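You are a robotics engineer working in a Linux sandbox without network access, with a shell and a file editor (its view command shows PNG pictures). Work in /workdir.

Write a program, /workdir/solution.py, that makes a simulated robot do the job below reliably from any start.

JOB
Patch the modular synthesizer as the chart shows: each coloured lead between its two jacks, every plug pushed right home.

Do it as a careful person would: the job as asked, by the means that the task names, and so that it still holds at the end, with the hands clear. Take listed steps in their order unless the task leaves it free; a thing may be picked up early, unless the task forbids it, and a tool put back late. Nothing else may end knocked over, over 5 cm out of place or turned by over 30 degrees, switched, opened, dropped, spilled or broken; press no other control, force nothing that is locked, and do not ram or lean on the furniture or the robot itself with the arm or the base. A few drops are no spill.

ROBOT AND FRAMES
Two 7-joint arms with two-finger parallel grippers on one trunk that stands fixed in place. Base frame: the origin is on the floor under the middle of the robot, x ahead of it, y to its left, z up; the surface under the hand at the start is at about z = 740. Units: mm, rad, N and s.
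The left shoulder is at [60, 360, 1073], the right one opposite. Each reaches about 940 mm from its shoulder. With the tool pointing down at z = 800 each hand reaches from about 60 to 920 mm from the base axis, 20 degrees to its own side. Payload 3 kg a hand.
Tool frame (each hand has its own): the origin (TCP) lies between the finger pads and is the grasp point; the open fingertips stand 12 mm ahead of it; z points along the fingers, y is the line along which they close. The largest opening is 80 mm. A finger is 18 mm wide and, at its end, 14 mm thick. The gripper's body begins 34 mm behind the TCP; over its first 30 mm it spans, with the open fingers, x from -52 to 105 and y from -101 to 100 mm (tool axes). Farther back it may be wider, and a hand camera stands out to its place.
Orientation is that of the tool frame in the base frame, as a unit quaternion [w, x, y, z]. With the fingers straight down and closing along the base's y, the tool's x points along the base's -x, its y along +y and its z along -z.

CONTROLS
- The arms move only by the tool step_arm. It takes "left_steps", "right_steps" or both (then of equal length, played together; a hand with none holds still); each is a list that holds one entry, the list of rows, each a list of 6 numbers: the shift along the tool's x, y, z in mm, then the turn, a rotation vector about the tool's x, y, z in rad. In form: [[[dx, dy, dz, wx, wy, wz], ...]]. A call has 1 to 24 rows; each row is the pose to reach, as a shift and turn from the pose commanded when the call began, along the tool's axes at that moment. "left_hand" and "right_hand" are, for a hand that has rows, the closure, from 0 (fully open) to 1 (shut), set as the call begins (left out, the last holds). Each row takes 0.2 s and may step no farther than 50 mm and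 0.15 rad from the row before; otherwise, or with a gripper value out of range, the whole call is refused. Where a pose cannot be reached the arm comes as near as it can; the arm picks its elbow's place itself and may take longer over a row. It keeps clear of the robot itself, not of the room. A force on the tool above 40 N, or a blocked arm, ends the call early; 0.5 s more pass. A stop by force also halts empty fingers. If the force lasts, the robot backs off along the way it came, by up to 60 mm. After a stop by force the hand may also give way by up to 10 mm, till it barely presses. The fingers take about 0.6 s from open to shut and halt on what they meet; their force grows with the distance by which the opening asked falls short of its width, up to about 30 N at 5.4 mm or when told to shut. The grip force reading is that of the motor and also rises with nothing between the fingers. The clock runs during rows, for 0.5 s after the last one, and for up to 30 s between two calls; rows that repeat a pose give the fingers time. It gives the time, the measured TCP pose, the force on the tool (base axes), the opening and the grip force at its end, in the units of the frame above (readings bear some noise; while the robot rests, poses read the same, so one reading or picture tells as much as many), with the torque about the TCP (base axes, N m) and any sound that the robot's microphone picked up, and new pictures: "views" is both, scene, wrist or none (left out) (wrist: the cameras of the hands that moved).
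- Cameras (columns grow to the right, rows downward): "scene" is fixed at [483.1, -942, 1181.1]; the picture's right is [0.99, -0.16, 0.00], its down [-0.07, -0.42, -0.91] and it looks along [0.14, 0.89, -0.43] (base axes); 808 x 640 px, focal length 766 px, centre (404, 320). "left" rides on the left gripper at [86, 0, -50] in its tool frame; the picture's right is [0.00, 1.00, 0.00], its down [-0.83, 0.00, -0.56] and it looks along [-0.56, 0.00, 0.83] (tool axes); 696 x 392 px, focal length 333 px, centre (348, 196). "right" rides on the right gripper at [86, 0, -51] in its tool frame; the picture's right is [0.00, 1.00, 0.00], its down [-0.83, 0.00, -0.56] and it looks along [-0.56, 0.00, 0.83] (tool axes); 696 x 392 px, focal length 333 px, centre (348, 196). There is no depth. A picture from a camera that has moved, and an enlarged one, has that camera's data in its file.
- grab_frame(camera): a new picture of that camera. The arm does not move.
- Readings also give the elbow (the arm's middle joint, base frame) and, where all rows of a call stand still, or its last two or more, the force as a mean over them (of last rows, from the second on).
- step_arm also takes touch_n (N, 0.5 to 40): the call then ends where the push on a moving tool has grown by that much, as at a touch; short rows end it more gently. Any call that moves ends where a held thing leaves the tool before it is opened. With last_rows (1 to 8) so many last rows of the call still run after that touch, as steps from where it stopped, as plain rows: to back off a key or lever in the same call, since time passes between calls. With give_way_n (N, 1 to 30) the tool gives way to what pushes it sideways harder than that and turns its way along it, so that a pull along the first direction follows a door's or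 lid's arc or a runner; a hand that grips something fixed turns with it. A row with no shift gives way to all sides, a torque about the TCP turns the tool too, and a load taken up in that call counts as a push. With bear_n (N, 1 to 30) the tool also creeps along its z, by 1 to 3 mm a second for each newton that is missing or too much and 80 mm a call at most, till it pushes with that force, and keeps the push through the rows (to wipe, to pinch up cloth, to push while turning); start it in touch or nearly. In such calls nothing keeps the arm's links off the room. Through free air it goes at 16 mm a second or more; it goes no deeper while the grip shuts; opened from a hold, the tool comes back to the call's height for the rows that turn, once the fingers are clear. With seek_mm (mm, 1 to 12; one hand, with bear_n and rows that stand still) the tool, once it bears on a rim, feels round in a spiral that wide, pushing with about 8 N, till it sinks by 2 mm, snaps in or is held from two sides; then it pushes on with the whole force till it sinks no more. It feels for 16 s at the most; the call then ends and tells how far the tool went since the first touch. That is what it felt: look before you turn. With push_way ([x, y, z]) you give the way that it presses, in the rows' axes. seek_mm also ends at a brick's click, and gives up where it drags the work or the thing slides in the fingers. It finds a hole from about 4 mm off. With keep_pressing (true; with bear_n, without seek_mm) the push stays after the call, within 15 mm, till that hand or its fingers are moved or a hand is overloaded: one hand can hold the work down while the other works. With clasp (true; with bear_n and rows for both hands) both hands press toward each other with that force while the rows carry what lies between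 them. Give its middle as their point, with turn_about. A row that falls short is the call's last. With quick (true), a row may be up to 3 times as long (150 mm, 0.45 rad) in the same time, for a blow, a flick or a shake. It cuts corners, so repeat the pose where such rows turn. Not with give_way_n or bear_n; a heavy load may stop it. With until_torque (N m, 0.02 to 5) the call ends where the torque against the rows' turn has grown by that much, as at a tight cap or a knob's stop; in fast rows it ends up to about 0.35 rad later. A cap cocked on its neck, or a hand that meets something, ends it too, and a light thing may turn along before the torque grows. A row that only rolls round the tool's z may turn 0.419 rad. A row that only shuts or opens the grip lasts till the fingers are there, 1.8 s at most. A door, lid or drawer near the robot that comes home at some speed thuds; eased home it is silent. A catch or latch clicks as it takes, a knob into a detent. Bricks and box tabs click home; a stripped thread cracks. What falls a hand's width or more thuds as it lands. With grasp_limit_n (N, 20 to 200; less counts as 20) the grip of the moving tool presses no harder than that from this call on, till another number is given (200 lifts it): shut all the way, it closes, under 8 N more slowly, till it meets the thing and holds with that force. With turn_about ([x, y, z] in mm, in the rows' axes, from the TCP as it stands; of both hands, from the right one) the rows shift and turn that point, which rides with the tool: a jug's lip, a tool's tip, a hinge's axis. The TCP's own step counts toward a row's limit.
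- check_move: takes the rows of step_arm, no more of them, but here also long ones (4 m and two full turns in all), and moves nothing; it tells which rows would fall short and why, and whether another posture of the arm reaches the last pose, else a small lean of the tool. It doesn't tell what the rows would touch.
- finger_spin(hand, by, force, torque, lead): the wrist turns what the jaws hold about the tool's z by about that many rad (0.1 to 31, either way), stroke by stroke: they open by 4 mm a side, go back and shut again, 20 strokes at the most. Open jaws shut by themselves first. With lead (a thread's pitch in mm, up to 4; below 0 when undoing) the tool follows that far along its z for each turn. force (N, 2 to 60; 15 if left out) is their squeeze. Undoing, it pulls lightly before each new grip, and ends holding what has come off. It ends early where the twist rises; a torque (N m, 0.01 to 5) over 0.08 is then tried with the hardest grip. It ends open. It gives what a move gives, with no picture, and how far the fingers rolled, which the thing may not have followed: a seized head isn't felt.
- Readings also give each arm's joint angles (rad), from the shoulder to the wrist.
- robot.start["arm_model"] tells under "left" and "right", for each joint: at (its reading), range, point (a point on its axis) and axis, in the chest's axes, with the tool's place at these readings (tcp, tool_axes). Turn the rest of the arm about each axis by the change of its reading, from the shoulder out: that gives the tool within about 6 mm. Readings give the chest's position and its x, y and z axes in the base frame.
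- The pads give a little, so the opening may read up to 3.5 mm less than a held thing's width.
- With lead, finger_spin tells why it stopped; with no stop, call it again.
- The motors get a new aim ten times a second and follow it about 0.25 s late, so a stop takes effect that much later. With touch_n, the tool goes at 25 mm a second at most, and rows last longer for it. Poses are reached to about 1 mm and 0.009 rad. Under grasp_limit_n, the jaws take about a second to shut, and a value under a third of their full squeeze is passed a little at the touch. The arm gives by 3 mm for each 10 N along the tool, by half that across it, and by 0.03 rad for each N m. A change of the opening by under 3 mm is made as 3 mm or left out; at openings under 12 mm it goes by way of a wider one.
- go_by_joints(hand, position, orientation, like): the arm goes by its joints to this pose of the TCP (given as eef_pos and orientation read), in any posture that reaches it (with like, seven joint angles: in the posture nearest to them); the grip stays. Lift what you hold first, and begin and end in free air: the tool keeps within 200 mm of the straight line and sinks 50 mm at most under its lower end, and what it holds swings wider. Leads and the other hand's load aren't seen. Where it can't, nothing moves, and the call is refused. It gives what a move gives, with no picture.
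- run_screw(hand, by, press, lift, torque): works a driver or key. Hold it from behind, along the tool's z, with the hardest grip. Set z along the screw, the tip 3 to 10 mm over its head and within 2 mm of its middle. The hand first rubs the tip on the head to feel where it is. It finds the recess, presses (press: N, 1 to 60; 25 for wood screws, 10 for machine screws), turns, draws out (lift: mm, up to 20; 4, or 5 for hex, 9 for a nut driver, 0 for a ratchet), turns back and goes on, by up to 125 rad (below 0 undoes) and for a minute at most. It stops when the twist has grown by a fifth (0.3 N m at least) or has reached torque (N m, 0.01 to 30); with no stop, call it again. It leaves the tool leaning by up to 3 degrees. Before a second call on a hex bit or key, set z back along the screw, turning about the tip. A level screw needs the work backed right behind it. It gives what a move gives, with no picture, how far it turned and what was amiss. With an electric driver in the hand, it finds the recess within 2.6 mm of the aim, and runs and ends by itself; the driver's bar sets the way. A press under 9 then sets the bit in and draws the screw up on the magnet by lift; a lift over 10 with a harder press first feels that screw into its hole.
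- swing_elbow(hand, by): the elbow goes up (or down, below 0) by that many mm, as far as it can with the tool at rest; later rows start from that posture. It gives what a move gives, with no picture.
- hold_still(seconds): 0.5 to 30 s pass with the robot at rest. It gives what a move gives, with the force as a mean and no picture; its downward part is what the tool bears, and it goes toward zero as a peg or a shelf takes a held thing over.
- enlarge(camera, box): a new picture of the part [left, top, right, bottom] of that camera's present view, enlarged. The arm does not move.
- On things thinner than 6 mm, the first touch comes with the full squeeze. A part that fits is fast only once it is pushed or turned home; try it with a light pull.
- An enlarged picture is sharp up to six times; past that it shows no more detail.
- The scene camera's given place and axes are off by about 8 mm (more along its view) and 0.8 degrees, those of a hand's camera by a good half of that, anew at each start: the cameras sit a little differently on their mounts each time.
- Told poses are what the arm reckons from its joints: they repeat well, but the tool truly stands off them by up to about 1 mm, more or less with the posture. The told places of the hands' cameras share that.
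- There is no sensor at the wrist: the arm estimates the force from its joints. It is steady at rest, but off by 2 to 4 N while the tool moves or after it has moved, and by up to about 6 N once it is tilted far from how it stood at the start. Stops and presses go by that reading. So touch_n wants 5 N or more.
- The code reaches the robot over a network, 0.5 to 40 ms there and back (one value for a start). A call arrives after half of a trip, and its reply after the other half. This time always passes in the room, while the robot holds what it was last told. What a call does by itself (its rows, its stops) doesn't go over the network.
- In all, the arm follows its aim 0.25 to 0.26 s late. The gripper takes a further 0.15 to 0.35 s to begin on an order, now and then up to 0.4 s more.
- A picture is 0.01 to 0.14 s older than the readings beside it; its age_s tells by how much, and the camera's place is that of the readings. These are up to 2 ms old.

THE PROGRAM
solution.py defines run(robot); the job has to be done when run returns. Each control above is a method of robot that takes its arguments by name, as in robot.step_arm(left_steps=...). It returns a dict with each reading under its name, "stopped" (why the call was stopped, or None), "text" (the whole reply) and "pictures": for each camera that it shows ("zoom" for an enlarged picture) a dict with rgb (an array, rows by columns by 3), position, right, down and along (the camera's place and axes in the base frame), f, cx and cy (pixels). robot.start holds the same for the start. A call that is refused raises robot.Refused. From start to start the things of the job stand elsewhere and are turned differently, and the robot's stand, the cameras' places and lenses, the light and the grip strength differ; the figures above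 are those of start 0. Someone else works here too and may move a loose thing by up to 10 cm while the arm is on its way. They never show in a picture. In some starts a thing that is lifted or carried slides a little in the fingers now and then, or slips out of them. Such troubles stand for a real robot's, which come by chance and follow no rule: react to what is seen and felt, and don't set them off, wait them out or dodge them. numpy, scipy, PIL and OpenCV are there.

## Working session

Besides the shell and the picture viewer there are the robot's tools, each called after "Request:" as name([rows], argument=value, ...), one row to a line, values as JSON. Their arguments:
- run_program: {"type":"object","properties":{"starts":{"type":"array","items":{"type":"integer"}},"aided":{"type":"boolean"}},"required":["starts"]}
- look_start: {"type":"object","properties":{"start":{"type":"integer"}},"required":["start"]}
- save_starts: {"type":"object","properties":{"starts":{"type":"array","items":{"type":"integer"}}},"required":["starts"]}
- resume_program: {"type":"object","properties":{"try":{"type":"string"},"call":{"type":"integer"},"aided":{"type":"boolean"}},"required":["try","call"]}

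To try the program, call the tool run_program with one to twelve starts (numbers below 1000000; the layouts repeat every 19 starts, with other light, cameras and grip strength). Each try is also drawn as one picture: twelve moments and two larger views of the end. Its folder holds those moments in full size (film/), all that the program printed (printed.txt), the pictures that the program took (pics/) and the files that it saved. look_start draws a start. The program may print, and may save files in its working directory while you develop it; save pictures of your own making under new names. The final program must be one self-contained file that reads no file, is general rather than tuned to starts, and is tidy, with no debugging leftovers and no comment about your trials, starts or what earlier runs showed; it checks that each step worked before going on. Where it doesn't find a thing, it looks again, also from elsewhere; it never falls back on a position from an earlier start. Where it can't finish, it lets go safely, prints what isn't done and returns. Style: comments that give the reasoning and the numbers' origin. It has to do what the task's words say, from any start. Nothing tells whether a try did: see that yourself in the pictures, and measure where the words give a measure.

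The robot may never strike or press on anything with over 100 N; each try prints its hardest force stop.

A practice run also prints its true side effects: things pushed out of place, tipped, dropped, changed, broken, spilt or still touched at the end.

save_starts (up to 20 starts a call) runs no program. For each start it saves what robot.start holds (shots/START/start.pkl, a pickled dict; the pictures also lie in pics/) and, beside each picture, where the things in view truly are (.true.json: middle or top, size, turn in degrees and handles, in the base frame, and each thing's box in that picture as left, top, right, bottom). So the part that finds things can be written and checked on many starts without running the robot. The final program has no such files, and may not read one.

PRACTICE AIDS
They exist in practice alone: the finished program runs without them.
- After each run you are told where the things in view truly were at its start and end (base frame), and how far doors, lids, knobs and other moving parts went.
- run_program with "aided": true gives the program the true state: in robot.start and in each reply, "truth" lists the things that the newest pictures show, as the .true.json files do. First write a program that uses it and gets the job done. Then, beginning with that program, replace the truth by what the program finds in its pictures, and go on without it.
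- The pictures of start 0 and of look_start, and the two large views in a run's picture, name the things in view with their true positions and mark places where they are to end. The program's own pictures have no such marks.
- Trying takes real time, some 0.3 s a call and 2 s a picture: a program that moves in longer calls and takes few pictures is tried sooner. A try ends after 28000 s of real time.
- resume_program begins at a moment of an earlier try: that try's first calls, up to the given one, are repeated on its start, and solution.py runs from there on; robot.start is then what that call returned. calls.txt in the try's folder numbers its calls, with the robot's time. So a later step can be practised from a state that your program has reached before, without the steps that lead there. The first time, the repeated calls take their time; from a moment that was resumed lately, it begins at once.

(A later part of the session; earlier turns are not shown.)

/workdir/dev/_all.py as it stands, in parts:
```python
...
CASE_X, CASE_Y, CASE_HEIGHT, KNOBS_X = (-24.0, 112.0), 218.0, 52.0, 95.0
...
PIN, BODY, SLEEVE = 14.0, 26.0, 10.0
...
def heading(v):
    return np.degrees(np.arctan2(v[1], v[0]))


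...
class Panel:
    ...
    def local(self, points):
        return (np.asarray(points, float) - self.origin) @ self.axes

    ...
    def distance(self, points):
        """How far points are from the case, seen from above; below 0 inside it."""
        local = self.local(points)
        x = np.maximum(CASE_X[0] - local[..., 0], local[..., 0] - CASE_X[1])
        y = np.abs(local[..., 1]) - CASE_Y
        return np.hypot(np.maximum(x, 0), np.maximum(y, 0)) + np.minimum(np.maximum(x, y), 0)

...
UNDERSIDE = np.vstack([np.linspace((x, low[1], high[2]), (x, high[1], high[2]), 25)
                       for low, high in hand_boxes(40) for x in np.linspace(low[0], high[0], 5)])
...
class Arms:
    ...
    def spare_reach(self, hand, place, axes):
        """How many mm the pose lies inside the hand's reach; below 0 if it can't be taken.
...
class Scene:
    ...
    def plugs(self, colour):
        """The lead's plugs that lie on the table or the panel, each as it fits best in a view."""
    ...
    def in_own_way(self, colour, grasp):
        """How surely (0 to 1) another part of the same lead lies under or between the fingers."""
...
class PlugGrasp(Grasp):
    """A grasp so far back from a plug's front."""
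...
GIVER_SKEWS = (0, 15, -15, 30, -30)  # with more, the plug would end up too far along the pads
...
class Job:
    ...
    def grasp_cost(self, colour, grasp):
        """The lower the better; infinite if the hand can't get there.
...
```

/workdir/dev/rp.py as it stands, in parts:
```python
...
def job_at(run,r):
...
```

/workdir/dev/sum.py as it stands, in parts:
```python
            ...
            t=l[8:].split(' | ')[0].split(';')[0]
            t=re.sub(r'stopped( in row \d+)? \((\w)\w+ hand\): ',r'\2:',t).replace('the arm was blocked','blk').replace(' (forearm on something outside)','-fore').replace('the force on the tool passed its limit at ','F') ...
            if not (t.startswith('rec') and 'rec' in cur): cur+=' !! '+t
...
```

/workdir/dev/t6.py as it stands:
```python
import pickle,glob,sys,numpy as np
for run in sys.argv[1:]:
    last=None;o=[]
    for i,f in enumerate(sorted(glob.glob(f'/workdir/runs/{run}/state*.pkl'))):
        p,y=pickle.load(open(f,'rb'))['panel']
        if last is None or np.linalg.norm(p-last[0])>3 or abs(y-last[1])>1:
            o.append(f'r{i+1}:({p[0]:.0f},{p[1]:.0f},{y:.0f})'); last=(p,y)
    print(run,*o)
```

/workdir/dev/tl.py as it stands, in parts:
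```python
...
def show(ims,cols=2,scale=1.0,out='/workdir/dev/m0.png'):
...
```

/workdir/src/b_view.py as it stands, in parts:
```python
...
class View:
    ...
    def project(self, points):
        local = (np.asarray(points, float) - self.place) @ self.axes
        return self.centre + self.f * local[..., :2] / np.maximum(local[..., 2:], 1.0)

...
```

Request:
run_program(starts=[30,49,11,32,57,55])

```text
start 30: the program ran to its end; ended at 243 s after 157 calls; force stops 0; side effects: none; picture: runs/043_start30/film.png
truly, at the start (base frame, mm): blue patch lead middle [670.0, 377.0, 743.0]; blue plug middle [570.0, 378.0, 746.0], turned 100.0 degrees; blue plug middle [576.0, 341.0, 746.0], turned 100.0 degrees; yellow patch lead middle [622.0, 244.0, 746.0]; yellow plug middle [526.0, 258.0, 746.0], turned 88.0 degrees; yellow plug middle [525.0, 220.0, 746.0], turned 88.0 degrees; purple patch lead middle [713.0, 273.0, 743.0]; purple plug middle [620.0, 238.0, 746.0], turned 121.0 degrees; purple plug middle [640.0, 205.0, 746.0], turned 121.0 degrees; green patch lead middle [665.0, -265.0, 743.0]; green plug middle [565.0, -269.0, 746.0], turned 103.0 degrees; green plug middle [574.0, -306.0, 746.0], turned 103.0 degrees; orange patch lead middle [660.0, -329.0, 743.0]; orange plug middle [562.0, -350.0, 746.0], turned 113.0 degrees; orange plug middle [577.0, -385.0, 746.0], turned 113.0 degrees; red patch lead middle [579.0, -404.0, 743.0]
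truly, at the end (base frame, mm): blue patch lead middle [670.0, 377.0, 743.0]; blue plug middle [570.0, 378.0, 746.0], turned 100.0 degrees; blue plug middle [576.0, 341.0, 746.0], turned 100.0 degrees; yellow patch lead middle [622.0, 244.0, 746.0]; yellow plug middle [526.0, 258.0, 746.0], turned 88.0 degrees; yellow plug middle [525.0, 220.0, 746.0], turned 88.0 degrees; purple patch lead middle [713.0, 273.0, 743.0]; purple plug middle [620.0, 238.0, 746.0], turned 121.0 degrees; purple plug middle [640.0, 205.0, 746.0], turned 121.0 degrees; green patch lead middle [530.0, -27.0, 757.0]; green plug middle [468.0, 83.0, 746.0], turned 78.0 degrees; green plug middle [534.0, -147.0, 746.0], turned 55.0 degrees; orange patch lead middle [663.0, -334.0, 743.0]; orange plug middle [565.0, -354.0, 746.0], turned 111.0 degrees; orange plug middle [577.0, -385.0, 746.0], turned 113.0 degrees; red patch lead middle [579.0, -404.0, 743.0]
Trying anew, as the green lead is caught under the case.
seated 0

start 49: the program ran to its end; ended at 368 s after 250 calls; force stops 0; side effects: none; picture: runs/043_start49/film.png
truly, at the start (base frame, mm): blue patch lead middle [670.0, 378.0, 743.0]; blue plug middle [570.0, 379.0, 746.0], turned 100.0 degrees; blue plug middle [576.0, 341.0, 746.0], turned 100.0 degrees; yellow patch lead middle [622.0, 244.0, 746.0]; yellow plug middle [526.0, 258.0, 746.0], turned 88.0 degrees; yellow plug middle [525.0, 220.0, 746.0], turned 88.0 degrees; purple patch lead middle [713.0, 273.0, 743.0]; purple plug middle [620.0, 238.0, 746.0], turned 121.0 degrees; purple plug middle [639.0, 205.0, 746.0], turned 121.0 degrees; green patch lead middle [665.0, -264.0, 743.0]; green plug middle [565.0, -268.0, 746.0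], turned 103.0 degrees; green plug middle [574.0, -305.0, 746.0], turned 103.0 degrees; orange patch lead middle [660.0, -329.0, 743.0]; orange plug middle [563.0, -350.0, 746.0], turned 113.0 degrees; orange plug middle [577.0, -385.0, 746.0], turned 113.0 degrees; red patch lead middle [579.0, -403.0, 743.0]
truly, at the end (base frame, mm): blue patch lead middle [670.0, 378.0, 743.0]; blue plug middle [570.0, 379.0, 746.0], turned 100.0 degrees; blue plug middle [576.0, 341.0, 746.0], turned 100.0 degrees; yellow patch lead middle [622.0, 244.0, 746.0]; yellow plug middle [526.0, 258.0, 746.0], turned 88.0 degrees; yellow plug middle [525.0, 220.0, 746.0], turned 88.0 degrees; purple patch lead middle [713.0, 273.0, 743.0]; purple plug middle [620.0, 238.0, 746.0], turned 121.0 degrees; purple plug middle [639.0, 205.0, 746.0], turned 121.0 degrees; green patch lead middle [523.0, -38.0, 760.0]; green plug middle [476.0, 99.0, 749.0], turned -179.0 degrees; green plug middle [532.0, -159.0, 746.0], turned 57.0 degrees; orange patch lead middle [670.0, -331.0, 743.0]; orange plug middle [580.0, -370.0, 746.0], turned 122.0 degrees; orange plug middle [585.0, -382.0, 746.0], turned 112.0 degrees; red patch lead middle [583.0, -404.0, 743.0]
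Trying anew, as the green lead is caught under the case.
Trying anew, as a move was stopped in row 3 (right hand): the held thing left the tool; the commanded pose is now the measured one.
seated 0

start 11: the program ran to its end; ended at 344 s after 249 calls; force stops 0; side effects: none; picture: runs/043_start11/film.png
truly, at the start (base frame, mm): blue patch lead middle [670.0, 377.0, 743.0]; blue plug middle [570.0, 378.0, 746.0], turned 100.0 degrees; blue plug middle [576.0, 341.0, 746.0], turned 100.0 degrees; yellow patch lead middle [622.0, 244.0, 746.0]; yellow plug middle [526.0, 258.0, 746.0], turned 88.0 degrees; yellow plug middle [525.0, 220.0, 746.0], turned 88.0 degrees; purple patch lead middle [713.0, 273.0, 743.0]; purple plug middle [620.0, 238.0, 746.0], turned 121.0 degrees; purple plug middle [640.0, 205.0, 746.0], turned 121.0 degrees; green patch lead middle [665.0, -265.0, 743.0]; green plug middle [565.0, -269.0, 746.0], turned 103.0 degrees; green plug middle [574.0, -306.0, 746.0], turned 103.0 degrees; orange patch lead middle [660.0, -329.0, 743.0]; orange plug middle [562.0, -350.0, 746.0], turned 113.0 degrees; orange plug middle [577.0, -385.0, 746.0], turned 113.0 degrees; red patch lead middle [579.0, -404.0, 743.0]
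truly, at the end (base frame, mm): blue patch lead middle [670.0, 377.0, 743.0]; blue plug middle [570.0, 378.0, 746.0], turned 100.0 degrees; blue plug middle [576.0, 341.0, 746.0], turned 100.0 degrees; yellow patch lead middle [622.0, 244.0, 746.0]; yellow plug middle [526.0, 258.0, 746.0], turned 88.0 degrees; yellow plug middle [525.0, 220.0, 746.0], turned 88.0 degrees; purple patch lead middle [713.0, 273.0, 743.0]; purple plug middle [620.0, 238.0, 746.0], turned 121.0 degrees; purple plug middle [640.0, 205.0, 746.0], turned 121.0 degrees; green patch lead middle [596.0, -290.0, 744.0]; green plug middle [559.0, -281.0, 746.0], turned 95.0 degrees; green plug middle [492.0, -382.0, 747.0], turned 136.0 degrees; orange patch lead middle [662.0, -332.0, 743.0]; orange plug middle [574.0, -371.0, 746.0], turned 126.0 degrees; orange plug middle [578.0, -386.0, 746.0], turned 114.0 degrees; red patch lead middle [579.0, -404.0, 743.0]
truly, parts that move: amplifier gain knob turns from 0 (shut) to 270 (open) degrees: 135 at the start, 135 to 135 on the way, 135 at the end; filter peak knob turns from 0 (shut) to 270 (open) degrees: 135 at the start, 135 to 135 on the way, 135 at the end; modulator rate knob turns from 0 (shut) to 270 (open) degrees: 135 at the start, 135 to 135 on the way, 135 at the end; oscillator tune knob turns from 0 (shut) to 270 (open) degrees: 135 at the start, 135 to 135 on the way, 135 at the end; envelope decay knob turns from 0 (shut) to 270 (open) degrees: 135 at the start, 135 to 135 on the way, 135 at the end
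Trying anew, as the green lead is caught under the case.
Trying anew, as a move was stopped in row 3 (right hand): the held thing left the tool; the commanded pose is now the measured one.
Trying anew, as the green lead is caught under the case.
seated 0

start 32: the program ran to its end; ended at 137 s after 81 calls; force stops 0; side effects: wj green lead a is still touched; picture: runs/043_start32/film.png
truly, at the start (base frame, mm): blue patch lead middle [647.0, 487.0, 743.0]; blue plug middle [546.0, 480.0, 746.0], turned 105.0 degrees; blue plug middle [556.0, 444.0, 746.0], turned 105.0 degrees; yellow patch lead middle [603.0, 399.0, 743.0]; yellow plug middle [503.0, 403.0, 746.0], turned 98.0 degrees; yellow plug middle [508.0, 366.0, 746.0], turned 98.0 degrees; purple patch lead middle [556.0, 274.0, 743.0]; purple plug middle [466.0, 231.0, 746.0], turned 126.0 degrees; purple plug middle [489.0, 201.0, 746.0], turned 126.0 degrees; green patch lead middle [579.0, -188.0, 743.0]; green plug middle [522.0, -129.0, 746.0], turned 113.0 degrees; green plug middle [537.0, -164.0, 746.0], turned 113.0 degrees; orange patch lead middle [602.0, -316.0, 743.0]; orange plug middle [521.0, -257.0, 746.0], turned 65.0 degrees; orange plug middle [505.0, -292.0, 746.0], turned 65.0 degrees; red patch lead middle [630.0, -397.0, 743.0]
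truly, at the end (base frame, mm): blue patch lead middle [647.0, 487.0, 743.0]; blue plug middle [546.0, 480.0, 746.0], turned 105.0 degrees; blue plug middle [556.0, 444.0, 746.0], turned 105.0 degrees; yellow patch lead middle [603.0, 399.0, 743.0]; yellow plug middle [503.0, 403.0, 746.0], turned 98.0 degrees; yellow plug middle [508.0, 366.0, 746.0], turned 98.0 degrees; purple patch lead middle [556.0, 274.0, 743.0]; purple plug middle [466.0, 231.0, 746.0], turned 126.0 degrees; purple plug middle [489.0, 201.0, 746.0], turned 126.0 degrees; green patch lead middle [478.0, -126.0, 960.0]; green plug middle [449.0, -209.0, 1079.0], turned -180.0 degrees; green plug middle [499.0, -102.0, 807.0], turned -104.0 degrees; orange patch lead middle [588.0, -338.0, 743.0]; orange plug middle [491.0, -320.0, 746.0], turned 86.0 degrees; orange plug middle [492.0, -333.0, 746.0], turned 78.0 degrees; red patch lead middle [630.0, -397.0, 743.0]
truly, parts that move: modulator rate knob turns from 0 (shut) to 270 (open) degrees: 135 at the start, 135 to 135 on the way, 135 at the end; filter peak knob turns from 0 (shut) to 270 (open) degrees: 135 at the start, 135 to 135 on the way, 135 at the end; envelope decay knob turns from 0 (shut) to 270 (open) degrees: 135 at the start, 135 to 135 on the way, 135 at the end; oscillator tune knob turns from 0 (shut) to 270 (open) degrees: 135 at the start, 135 to 135 on the way, 135 at the end; amplifier gain knob turns from 0 (shut) to 270 (open) degrees: 135 at the start, 135 to 135 on the way, 135 at the end
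seated 0

start 57: the program ran to its end; ended at 154 s after 92 calls; force stops 1, the hardest at 40 N; side effects: wj purple lead b is still touched; picture: runs/043_start57/film.png
truly, at the start (base frame, mm): blue patch lead middle [555.0, 276.0, 743.0]; blue plug middle [475.0, 323.0, 746.0], turned 56.0 degrees; blue plug middle [453.0, 292.0, 746.0], turned 56.0 degrees; yellow patch lead middle [615.0, 225.0, 743.0]; yellow plug middle [517.0, 248.0, 746.0], turned 88.0 degrees; yellow plug middle [516.0, 210.0, 746.0], turned 88.0 degrees; purple patch lead middle [606.0, 121.0, 743.0]; purple plug middle [515.0, 162.0, 746.0], turned 76.0 degrees; purple plug middle [506.0, 125.0, 746.0], turned 76.0 degrees; green patch lead middle [605.0, -246.0, 743.0]; green plug middle [536.0, -174.0, 746.0], turned 81.0 degrees; green plug middle [530.0, -212.0, 746.0], turned 81.0 degrees; orange patch lead middle [600.0, -383.0, 743.0]; orange plug middle [510.0, -340.0, 746.0], turned 75.0 degrees; orange plug middle [500.0, -376.0, 746.0], turned 75.0 degrees; red patch lead middle [693.0, -442.0, 743.0]
truly, at the end (base frame, mm): blue patch lead middle [555.0, 276.0, 743.0]; blue plug middle [475.0, 323.0, 746.0], turned 56.0 degrees; blue plug middle [453.0, 292.0, 746.0], turned 56.0 degrees; yellow patch lead middle [615.0, 225.0, 742.0]; yellow plug middle [517.0, 248.0, 746.0], turned 88.0 degrees; yellow plug middle [516.0, 212.0, 747.0], turned 85.0 degrees; purple patch lead middle [413.0, 132.0, 948.0]; purple plug middle [410.0, 127.0, 785.0], turned -150.0 degrees; purple plug middle [444.0, 208.0, 1077.0], turned 1.0 degrees; green patch lead middle [605.0, -246.0, 743.0]; green plug middle [536.0, -175.0, 746.0], turned 79.0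 degrees; green plug middle [529.0, -212.0, 746.0], turned 80.0 degrees; orange patch lead middle [600.0, -383.0, 743.0]; orange plug middle [510.0, -340.0, 746.0], turned 75.0 degrees; orange plug middle [500.0, -376.0, 746.0], turned 75.0 degrees; red patch lead middle [693.0, -442.0, 743.0]
seated 0

start 55: the program ran to its end; ended at 148 s after 85 calls; force stops 0; side effects: wj green lead a is still touched; picture: runs/043_start55/film.png
truly, at the start (base frame, mm): blue patch lead middle [594.0, 363.0, 743.0]; blue plug middle [494.0, 373.0, 746.0], turned 95.0 degrees; blue plug middle [497.0, 335.0, 746.0], turned 95.0 degrees; yellow patch lead middle [800.0, 327.0, 743.0]; yellow plug middle [703.0, 304.0, 746.0], turned 114.0 degrees; yellow plug middle [718.0, 269.0, 746.0], turned 114.0 degrees; purple patch lead middle [648.0, 159.0, 743.0]; purple plug middle [548.0, 168.0, 746.0], turned 96.0 degrees; purple plug middle [552.0, 130.0, 746.0], turned 95.0 degrees; green patch lead middle [643.0, -300.0, 743.0]; green plug middle [538.0, -296.0, 746.0], turned 95.0 degrees; green plug middle [555.0, -335.0, 746.0], turned 97.0 degrees; orange patch lead middle [617.0, -379.0, 743.0]; orange plug middle [521.0, -395.0, 746.0], turned 109.0 degrees; orange plug middle [529.0, -433.0, 746.0], turned 113.0 degrees; red patch lead middle [768.0, -528.0, 743.0]
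truly, at the end (base frame, mm): blue patch lead middle [594.0, 363.0, 743.0]; blue plug middle [494.0, 373.0, 746.0], turned 95.0 degrees; blue plug middle [497.0, 335.0, 746.0], turned 95.0 degrees; yellow patch lead middle [800.0, 327.0, 743.0]; yellow plug middle [703.0, 304.0, 746.0], turned 114.0 degrees; yellow plug middle [718.0, 269.0, 746.0], turned 114.0 degrees; purple patch lead middle [648.0, 159.0, 743.0]; purple plug middle [548.0, 168.0, 746.0], turned 96.0 degrees; purple plug middle [552.0, 130.0, 746.0], turned 95.0 degrees; green patch lead middle [478.0, -132.0, 956.0]; green plug middle [486.0, -210.0, 1081.0], turned -180.0 degrees; green plug middle [497.0, -112.0, 788.0], turned -10.0 degrees; orange patch lead middle [617.0, -379.0, 743.0]; orange plug middle [521.0, -395.0, 746.0], turned 109.0 degrees; orange plug middle [529.0, -433.0, 746.0], turned 113.0 degrees; red patch lead middle [768.0, -528.0, 743.0]
truly, parts that move: oscillator tune knob turns from 0 (shut) to 270 (open) degrees: 135 at the start, 135 to 135 on the way, 135 at the end; filter peak knob turns from 0 (shut) to 270 (open) degrees: 135 at the start, 135 to 135 on the way, 135 at the end
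seated 0
```

```bash
cd /workdir/runs; for s in 30 49 11; do echo "== $s"; grep -E "ROUND|TROUBLE|NOTE|pull_up|pull_level" 043_start$s/log.txt | sed 's/q=.*ey=[-0-9]*//; s/stopped in row//; s/the force on the tool//; s/t=[0-9.]* //' | cut -c1-130; done; for s in 32 57 55; do echo "== $s";  grep -E "ROUND|TROUBLE|NOTE" 043_start$s/log.txt | cut -c1-120; done; python3 ../dev/t6.py 043_start30 043_start49 043_start11
```

```text
== 30
NOTE GAP 12
ROUND green anchor None jack 1 ('right', array([ 553.9, -272.1,  745.4]), -166, 0, True) pinned True
    c47 pull_level R p=[ 555.3 -270.7  766. ] F=[ 2.7  0.  -2.1] op=9.9    
NOTE tension 4.5 False
    c48 pull_level R p=[ 547.5 -277.7  766. ] F=[ 1.5 -0.5 -0.3] op=9.9  {'touch_n': 11}   3 (right hand):  changed by as much as 
NOTE tension 2.4 True
    c56 pull_level R p=[ 544.6 -280.7  765.6] F=[ 0.8 -0.6 -0.4] op=9.9  {'touch_n': 11}   2 (right hand):  changed by as much as 
NOTE tension 1.9 True
    c65 pull_level R p=[ 542.1 -282.8  765.5] F=[ 1.9  0.6 -0.6] op=9.9  {'touch_n': 11}   2 (right hand):  changed by as much as 
NOTE tension 3.0 True
    c74 pull_level R p=[ 540.4 -285.5  766.5] F=[3.1 0.9 0.4] op=9.9  {'touch_n': 11}   2 (right hand):  changed by as much as was
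NOTE tension 3.8 True
    c83 pull_level R p=[ 538.9 -287.5  765.5] F=[ 3.6  1.9 -0.4] op=9.9  {'touch_n': 11}   2 (right hand):  changed by as much as 
NOTE tension 4.9 True
    c92 pull_level R p=[ 537.2 -288.   765.7] F=[ 4.1  1.5 -0.9] op=9.9  {'touch_n': 11}   2 (right hand):  changed by as much as 
NOTE tension 5.3 True
TROUBLE the green lead is caught under the case
ROUND green anchor None jack None ('right', array([ 580.7, -265.7,  744.9]), -178, 0, True) pinned True
    c122 pull_up R p=[ 590.6 -266.1  769.9] F=[-1.5 -0.3  0.1] op=6.1    
    c123 pull_up R p=[ 603.6 -266.9  791. ] F=[ 0.6 -0.4 -2. ] op=6.1    
    c124 pull_up R p=[ 616.  -266.7  809. ] F=[ 2.6  2.5 -9.3] op=6.1    
    c125 pull_up R p=[ 616.5 -268.5  842.4] F=[ 3.5  1.9 -9.2] op=6.1    
    c127 pull_up R p=[ 615.1 -268.2  873.1] F=[  2.2   1.5 -12.1] op=6.1    
    c129 pull_up R p=[ 616.  -268.2  902.4] F=[  3.1   2.  -13.3] op=6.1    
    c131 pull_up R p=[ 615.7 -268.1  932.2] F=[  2.3   0.2 -13.9] op=6.1    
    c133 pull_up R p=[ 616.3 -268.7  962.4] F=[  3.    0.5 -15. ] op=6.1    
    c135 pull_up R p=[ 615.2 -268.3  994.9] F=[-0.3 -0.4 -2.3] op=6.1    
    c137 pull_up R p=[ 616.6 -267.6 1020. ] F=[ 1.5 -0.9 -8.4] op=6.1    
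    c139 pull_up R p=[ 615.6 -268.1 1051.1] F=[ 0.2 -0.7 -1.2] op=6.1    
    c141 pull_up R p=[ 615.9 -267.8 1081.8] F=[-0.2 -0.4 -2. ] op=6.1    
    c143 pull_up R p=[ 615.5 -268.4 1111.8] F=[ 0.3 -0.7 -2.1] op=6.1    
    c145 pull_up R p=[ 616.2 -268.  1142.1] F=[ 1.4 -1.2 -1.4] op=6.1    
== 49
NOTE GAP 6
ROUND green anchor None jack 1 ('right', array([ 554.7, -270.5,  746.3]), -166, 0, True) pinned True
    c48 pull_level R p=[ 555.6 -271.1  767.2] F=[ 4.8  1.2 -3.4] op=10.2    
NOTE tension 4.4 False
    c49 pull_level R p=[ 548.3 -277.8  766.8] F=[ 1.4  1.8 -4.4] op=10.2  {'touch_n': 11}   3 (right hand):  changed by as much as
NOTE tension 4.7 True
    c59 pull_level R p=[ 544.6 -281.7  766.9] F=[ 5.1 -0.4 -1.7] op=10.2  {'touch_n': 11}   2 (right hand):  changed by as much as
NOTE tension 3.1 True
    c69 pull_level R p=[ 541.9 -284.4  766.4] F=[ 1.3 -0.1 -1.9] op=10.2  {'touch_n': 11}   2 (right hand):  changed by as much as
NOTE tension 1.8 True
    c77 pull_level R p=[ 538.9 -286.4  766.9] F=[ 3.4  1.3 -2. ] op=10.2  {'touch_n': 11}   2 (right hand):  changed by as much as
NOTE tension 2.9 True
    c85 pull_level R p=[ 537.  -288.2  766.9] F=[ 5.4  2.2 -3. ] op=10.2  {'touch_n': 11}   2 (right hand):  changed by as much as
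NOTE tension 5.1 True
    c94 pull_level R p=[ 535.7 -289.4  766.8] F=[ 5.1  1.1 -0.6] op=10.2  {'touch_n': 11}   2 (right hand):  changed by as much as
NOTE tension 3.5 True
TROUBLE the green lead is caught under the case
ROUND green anchor None jack 1 ('right', array([ 562.5, -307.2,  746.3]), -167, 0, True) pinned True
    c129 pull_level R p=[ 562.3 -307.5  766.4] F=[ 3.4 -0.3 -1.7] op=10.2    
NOTE tension 0.7 False
    c130 pull_level R p=[ 481.8 -380.7  766.9] F=[ 2.7 -1.4 -2.4] op=10.2  {'touch_n': 11}   8 (right hand):  changed by as much a
NOTE tension 2.2 True
    c139 pull_level R p=[ 480.2 -383.6  766.8] F=[ 5.3  4.7 -1.9] op=10.2  {'touch_n': 11}   2 (right hand):  changed by as much a
NOTE tension 4.8 True
    c148 pull_level R p=[ 477.9 -384.4  766.3] F=[ 6.   1.8 -1.1] op=10.2  {'touch_n': 11}   2 (right hand):  changed by as much a
NOTE tension 2.9 True
    c158 pull_level R p=[ 476.3 -386.8  767. ] F=[ 5.   2.2 -1.8] op=10.2  {'touch_n': 11}   2 (right hand):  changed by as much a
NOTE tension 2.5 True
    c168 pull_level R p=[ 473.4 -388.9  767.2] F=[ 5.7  3.2 -0.9] op=10.2  {'touch_n': 11}   2 (right hand):  changed by as much a
NOTE tension 3.7 True
    c177 pull_level R p=[ 451.5 -409.6  767. ] F=[ 2.9 -0.4 -2.2] op=0.0  {'touch_n': 11}   3 (right hand): the held thing left th
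TROUBLE a move was  3 (right hand): the held thing left the tool; the commanded pose is now the measured one
ROUND green anchor None jack None ('right', array([ 583.8, -273.1,  745.8]), -167, -15, True) pinned True
    c215 pull_up R p=[ 592.3 -272.9  770.8] F=[ 3.4  0.4 -3.7] op=5.8    
    c216 pull_up R p=[ 600.2 -270.3  792.1] F=[-3.  -0.9 -3. ] op=5.8    
    c217 pull_up R p=[ 615.3 -269.1  810.1] F=[  3.5   2.8 -12.2] op=5.8    
    c218 pull_up R p=[ 611.2 -268.5  842.9] F=[  4.5   4.1 -17.8] op=5.8    
    c220 pull_up R p=[ 613.3 -270.3  873.5] F=[  5.3   3.3 -17.2] op=5.8    
    c222 pull_up R p=[ 611.  -269.4  899.7] F=[  5.6   5.  -22.6] op=5.8    
    c224 pull_up R p=[ 614.2 -270.1  938.1] F=[  2.6   0.6 -12.3] op=5.8    
    c226 pull_up R p=[ 612.8 -269.4  963.8] F=[ 2.1 -1.  -9. ] op=5.8    
    c228 pull_up R p=[ 612.  -269.2  992.7] F=[  4.7  -0.3 -11.2] op=5.8    
    c230 pull_up R p=[ 613.6 -269.9 1021.9] F=[  3.7   0.  -10.6] op=5.8    
    c232 pull_up R p=[ 613.  -269.3 1052.6] F=[ 5.4 -0.8 -4.5] op=5.8    
    c234 pull_up R p=[ 612.6 -269.5 1083.2] F=[ 4.4 -1.3 -4.6] op=5.8    
    c236 pull_up R p=[ 612.8 -269.5 1112.8] F=[ 2.  -1.2 -3.3] op=5.8    
    c238 pull_up R p=[ 612.9 -269.2 1143.1] F=[ 3.8 -1.5 -4. ] op=5.8    
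== 11
NOTE GAP 12
ROUND green anchor None jack 1 ('right', array([ 554.8, -271.3,  746.1]), -167, 0, True) pinned True
    c48 pull_level R p=[ 556.  -271.6  767. ] F=[ 4.7  0.3 -2.4] op=10.3    
NOTE tension 4.9 False
    c49 pull_level R p=[ 547.7 -280.1  767.3] F=[ 2.   1.1 -1.5] op=10.3  {'touch_n': 11}   3 (right hand):  changed by as much as
NOTE tension 2.5 True
    c59 pull_level R p=[ 544.3 -282.3  766.8] F=[ 2.9 -0.3 -0.6] op=10.3  {'touch_n': 11}   2 (right hand):  changed by as much as
NOTE tension 2.4 True
    c69 pull_level R p=[ 542.6 -284.3  767.7] F=[ 6.2  2.4 -1. ] op=10.3  {'touch_n': 11}   2 (right hand):  changed by as much as
NOTE tension 6.1 True
    c78 pull_level R p=[ 540.7 -287.1  767.2] F=[ 2.7  1.2 -1.6] op=10.3  {'touch_n': 11}   2 (right hand):  changed by as much as
NOTE tension 3.0 True
    c88 pull_level R p=[ 538.6 -289.3  767.7] F=[ 4.9  2.6 -2.1] op=10.3  {'touch_n': 11}   2 (right hand):  changed by as much as
NOTE tension 5.5 True
    c97 pull_level R p=[ 535.3 -290.4  766.8] F=[ 6.5  3.8 -1.9] op=10.3  {'touch_n': 11}   2 (right hand):  changed by as much as
NOTE tension 7.3 True
TROUBLE the green lead is caught under the case
ROUND green anchor None jack 1 ('right', array([ 562.3, -308.3,  746.1]), -167, 0, True) pinned True
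    c133 pull_level R p=[ 562.7 -308.6  766.9] F=[ 4.1  0.2 -2.7] op=10.3    
NOTE tension 4.0 False
    c134 pull_level R p=[ 479.2 -384.3  767.2] F=[ 3.6  2.9 -1.2] op=10.4  {'touch_n': 11}   8 (right hand):  changed by as much a
NOTE tension 4.8 True
    c143 pull_level R p=[ 477.1 -386.3  767.3] F=[ 4.5  3.1 -1. ] op=10.4  {'touch_n': 11}   2 (right hand):  changed by as much a
NOTE tension 5.3 True
    c153 pull_level R p=[ 454.9 -407.4  766.4] F=[ 1.2 -0.6  0.3] op=0.0  {'touch_n': 11}   3 (right hand): the held thing left th
TROUBLE a move was  3 (right hand): the held thing left the tool; the commanded pose is now the measured one
ROUND green anchor None jack None ('right', array([ 564.2, -278. ,  745.9]), -167, 0, True) pinned True
    c190 pull_level R p=[ 563.7 -279.1  766.7] F=[ 1.4 -0.6 -1.6] op=10.3    
NOTE tension 2.5 False
    c191 pull_level R p=[ 552.4 -289.3  766.6] F=[ 3.9  3.6 -2.2] op=10.3  {'touch_n': 11}   3 (right hand):  changed by as much a
NOTE tension 5.4 True
    c200 pull_level R p=[ 550.5 -290.8  766.9] F=[ 5.5  4.5 -3.4] op=10.3  {'touch_n': 11}   2 (right hand):  changed by as much a
NOTE tension 7.6 True
    c210 pull_level R p=[ 548.  -292.5  767.2] F=[ 5.7  3.8 -1. ] op=10.3  {'touch_n': 11}   2 (right hand):  changed by as much a
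NOTE tension 6.4 True
    c219 pull_level R p=[ 546.3 -294.3  767.4] F=[ 5.9  4.7 -0.9] op=10.3  {'touch_n': 11}   2 (right hand):  changed by as much a
NOTE tension 7.0 True
    c228 pull_level R p=[ 544.4 -295.5  767. ] F=[ 6.5  4.4 -1.8] op=10.3  {'touch_n': 11}   2 (right hand):  changed by as much a
NOTE tension 7.6 True
    c238 pull_level R p=[ 544.  -296.8  766.9] F=[ 5.   3.7 -1.6] op=10.3  {'touch_n': 11}   2 (right hand):  changed by as much a
NOTE tension 6.0 True
TROUBLE the green lead is caught under the case
== 32
NOTE GAP 6
ROUND green anchor None jack 1 ('right', array([ 511.5, -133.6,  745.7]), -157, 0, True) pinned True
NOTE tension 2.5 False
NOTE tension 2.7 False
NOTE tension 1.4 False
== 57
NOTE GAP 6
ROUND purple anchor None jack 11 ('left', array([495.2, 128.1, 746. ]), 166, 0, True) pinned True
NOTE tension 4.8 False
NOTE tension 3.6 True
NOTE tension 2.8 False
NOTE tension 2.6 False
== 55
NOTE GAP 12
ROUND green anchor None jack 1 ('right', array([ 527.8, -296.1,  746.9]), -175, 0, True) pinned True
NOTE tension 3.0 False
NOTE tension 3.3 False
NOTE tension 4.1 False
043_start30 r1:(682,-72,-3)
043_start49 r1:(682,-71,-3) r3:(672,-66,-6)
043_start11 r1:(682,-71,-3) r3:(672,-67,-6)
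```

```bash
cd /workdir/dev; python3 - <<'E'
from rp import *
ims=[]
for run,r in (('043_start30',2),('043_start49',2),('043_start49',3),('043_start11',2),('043_start11',3)):
    job,_=job_at(run,r)
    for p in job.scene.plugs('green'):
        o=[]
        for sk in GIVER_SKEWS:
            g=PlugGrasp('right',p,BODY+SLEEVE+.5,1,sk,job.panel.table)
            o.append(f"{sk}:{job.grasp_cost('green',g):.1f}/own{job.scene.in_own_way('green',g):.1f}")
        print(run,r,p.front,round(heading(p.way)),*o, round((abs(job.panel.local(g.point)[1]) - CASE_Y) / 10,1))
    v=job.scene.views[1]
    u=v.project(np.array([580,-300,742.])).astype(int)
    sl=np.s_[max(u[1]-100,0):u[1]+80,u[0]-90:u[0]+90]
    im=cv2.resize(np.clip(v.rgb[sl],0,255).astype(np.uint8),None,fx=2.2,fy=2.2); cv2.putText(im,f'{run} {r}',(4,14),0,.45,(255,255,0),1,cv2.LINE_AA); ims.append(im)
show(ims,3)
E
awk '/^== round 1 /,/^== round 2 /' ../runs/043_start49/log.txt | grep -E "put_down|withdraw" | cut -c1-100
```

```text
043_start30 2 [ 544.3  -267.17  745.38] -178 0:0.0/own0.0 15:0.8/own0.0 -15:inf/own0.0 30:inf/own0.0 -30:inf/own0.0 -1.4
043_start30 2 [ 562.92 -308.19  745.38] -168 0:inf/own0.0 15:inf/own0.7 -15:inf/own0.7 30:inf/own1.0 -30:inf/own1.0 1.9
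043_start49 2 [ 562.97 -307.08  746.31] -167 0:inf/own1.0 15:inf/own1.0 -15:inf/own1.0 30:inf/own1.0 -30:inf/own1.0 2.1
043_start49 2 [ 552.75 -277.47  746.31] -171 0:inf/own0.0 15:inf/own0.6 -15:inf/own0.6 30:inf/own1.0 -30:inf/own1.0 -0.5
043_start49 3 [ 548.68 -281.21  746.31] -167 0:inf/own0.3 15:inf/own1.0 -15:6.8/own1.0 30:inf/own1.0 -30:inf/own1.0 -0.3
043_start49 3 [ 483.8  -392.45  746.31] -133 0:4.0/own0.0 15:4.8/own0.0 -15:4.8/own0.0 30:5.5/own0.0 -30:5.5/own0.0 9.7
043_start11 2 [ 562.76 -308.15  746.14] -167 0:inf/own1.0 15:inf/own1.0 -15:inf/own1.0 30:inf/own1.0 -30:inf/own1.0 2.2
043_start11 2 [ 551.82 -279.63  746.14] -168 0:inf/own0.0 15:inf/own0.6 -15:inf/own0.6 30:inf/own1.0 -30:inf/own1.0 -0.5
043_start11 3 [ 551.61 -280.79  746.14] -168 0:inf/own0.1 15:inf/own0.8 -15:inf/own0.8 30:inf/own1.0 -30:inf/own1.0 -0.4
043_start11 3 [ 485.07 -390.55  746.14] -135 0:4.0/own0.0 15:4.8/own0.0 -15:4.8/own0.0 30:5.5/own0.0 -30:5.5/own0.0 9.5
    c97 t=125.7 withdraw L p=[751.9  -8.6 813. ] F=[-0.3 -1.   0. ] op=19.8 q=[ 0.3  1.1  0.4  1.  -
    c98 t=127.2 withdraw L p=[750.   -6.4 854.1] F=[-0.1 -0.1  0.9] op=19.8 q=[ 0.3  1.1  0.4  1.  -
    c99 t=128.9 withdraw L p=[ 713.7   11.8 1003.7] F=[-0.7  0.6  0.3] op=19.8 q=[ 0.2  0.7  0.4  1.
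    c101 t=133.1 put_down R p=[ 553.8 -271.   766.8] F=[-1.1 -3.9 -0.1] op=10.2 q=[-0.2  0.5  0.3  2
    c102 t=134.4 put_down R p=[ 554.1 -271.1  756.5] F=[ 2.   1.8 -0.1] op=10.2 q=[-0.2  0.5  0.3  2
    c103 t=135.5 put_down R p=[ 554.8 -271.4  756.5] F=[ 2.3  1.3 -0.3] op=30.1 q=[-0.2  0.5  0.3  2
    c104 t=137.6 put_down R p=[ 554.9 -271.7  960.4] F=[ 2.5 -1.8 -2.1] op=30.1 q=[-0.3  0.   0.5  2
```

View /workdir/dev/m0.png

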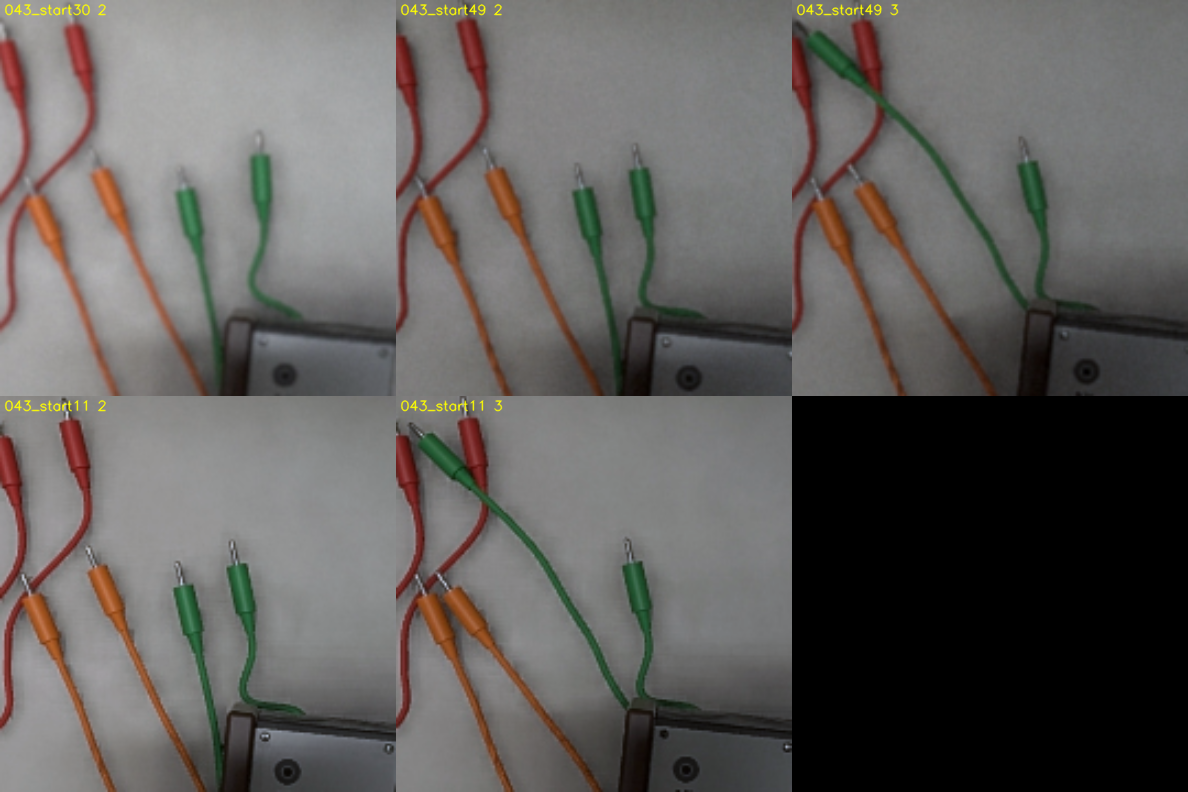

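```bash
cd /workdir/dev; python3 - <<'E'
from rp import *
for run,r in (('043_start49',1),('043_start49',2),('043_start11',2)):
    job,_=job_at(run,r); pn=job.panel
    print(run,r,pn.origin,pn.yaw,pn.z)
    for p in job.scene.plugs('green'):
        for sk in (0,-15):
            g=PlugGrasp('right',p,BODY+SLEEVE+.5,1,sk,job.panel.table)
            pts=g.place+UNDERSIDE@g.axes.T; low=pts[pts[:,2]<pn.z+7]; d=pn.distance(low)
            print('  ',p.front,p.way,sk,g.place,job.arms.spare_reach('right',g.place,g.axes).round(),d.min().round(1),((low[d.argmin()]-g.place)@g.axes).round())
E
```

```text
043_start49 1 [681.67 -70.91 792.86] -2.8585563576432516 792.8578398849952
   [ 563.98 -306.98  746.31] [-0.98 -0.22  0.02] 0 [ 599.58 -298.94  752.86] 219.0 15.6 [-33.   0. -46.]
   [ 563.98 -306.98  746.31] [-0.98 -0.22  0.02] -15 [ 599.58 -298.94  752.86] 219.0 13.8 [-33.  17. -46.]
   [ 555.14 -270.41  746.31] [-0.97 -0.24  0.01] 0 [ 590.6  -261.8   752.86] 216.0 16.1 [-33. -34. -46.]
   [ 555.14 -270.41  746.31] [-0.97 -0.24  0.01] -15 [ 590.6  -261.8   752.86] 216.0 23.9 [-33. -26. -46.]
043_start49 2 [671.88 -66.41 792.86] -5.858556357643252 792.8578398849952
   [ 562.97 -307.08  746.31] [-0.98 -0.22  0.05] 0 [ 598.57 -299.18  752.86] 218.0 -0.7 [-33.  17. -46.]
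   [ 562.97 -307.08  746.31] [-0.98 -0.22  0.05] -15 [ 598.57 -299.18  752.86] 218.0 -6.3 [-33.  26. -46.]
   [ 552.75 -277.47  746.31] [-0.99 -0.15  0.  ] 0 [ 588.81 -271.86  752.86] 212.0 3.4 [-33. -17. -46.]
   [ 552.75 -277.47  746.31] [-0.99 -0.15  0.  ] -15 [ 588.81 -271.86  752.86] 212.0 4.1 [-33. 103. -46.]
043_start11 2 [672.18 -66.7  792.69] -5.990505740458849 792.6888318533526
   [ 562.76 -308.15  746.14] [-0.98 -0.22  0.01] 0 [ 598.37 -300.16  752.69] 218.0 -0.7 [-33.  17. -46.]
   [ 562.76 -308.15  746.14] [-0.98 -0.22  0.01] -15 [ 598.37 -300.16  752.69] 218.0 -5.9 [-33.  26. -46.]
   [ 551.82 -279.63  746.14] [-0.98 -0.2  -0.02] 0 [ 587.55 -272.22  752.69] 211.0 2.6 [-33. -17. -46.]
   [ 551.82 -279.63  746.14] [-0.98 -0.2  -0.02] -15 [ 587.55 -272.22  752.69] 211.0 5.8 [-33.   0. -46.]
```

```bash
cd /workdir/dev; python3 - <<'E'
from tl import *
ims=[]
for run in ('043_start30','043_start49'):
    fs=sorted(glob.glob(f'/workdir/runs/{run}/s*_up.jpg'))
    for f in fs[0:8:2] if run.endswith('30') else fs[1:8:2]:
        im=cv2.imread(f)[...,::-1][230:500,400:760].copy(); cv2.putText(im,f[-22:],(4,14),0,.45,(255,255,0),1,cv2.LINE_AA); ims.append(im)
show(ims,4)
E
```

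```text
(no output)
```

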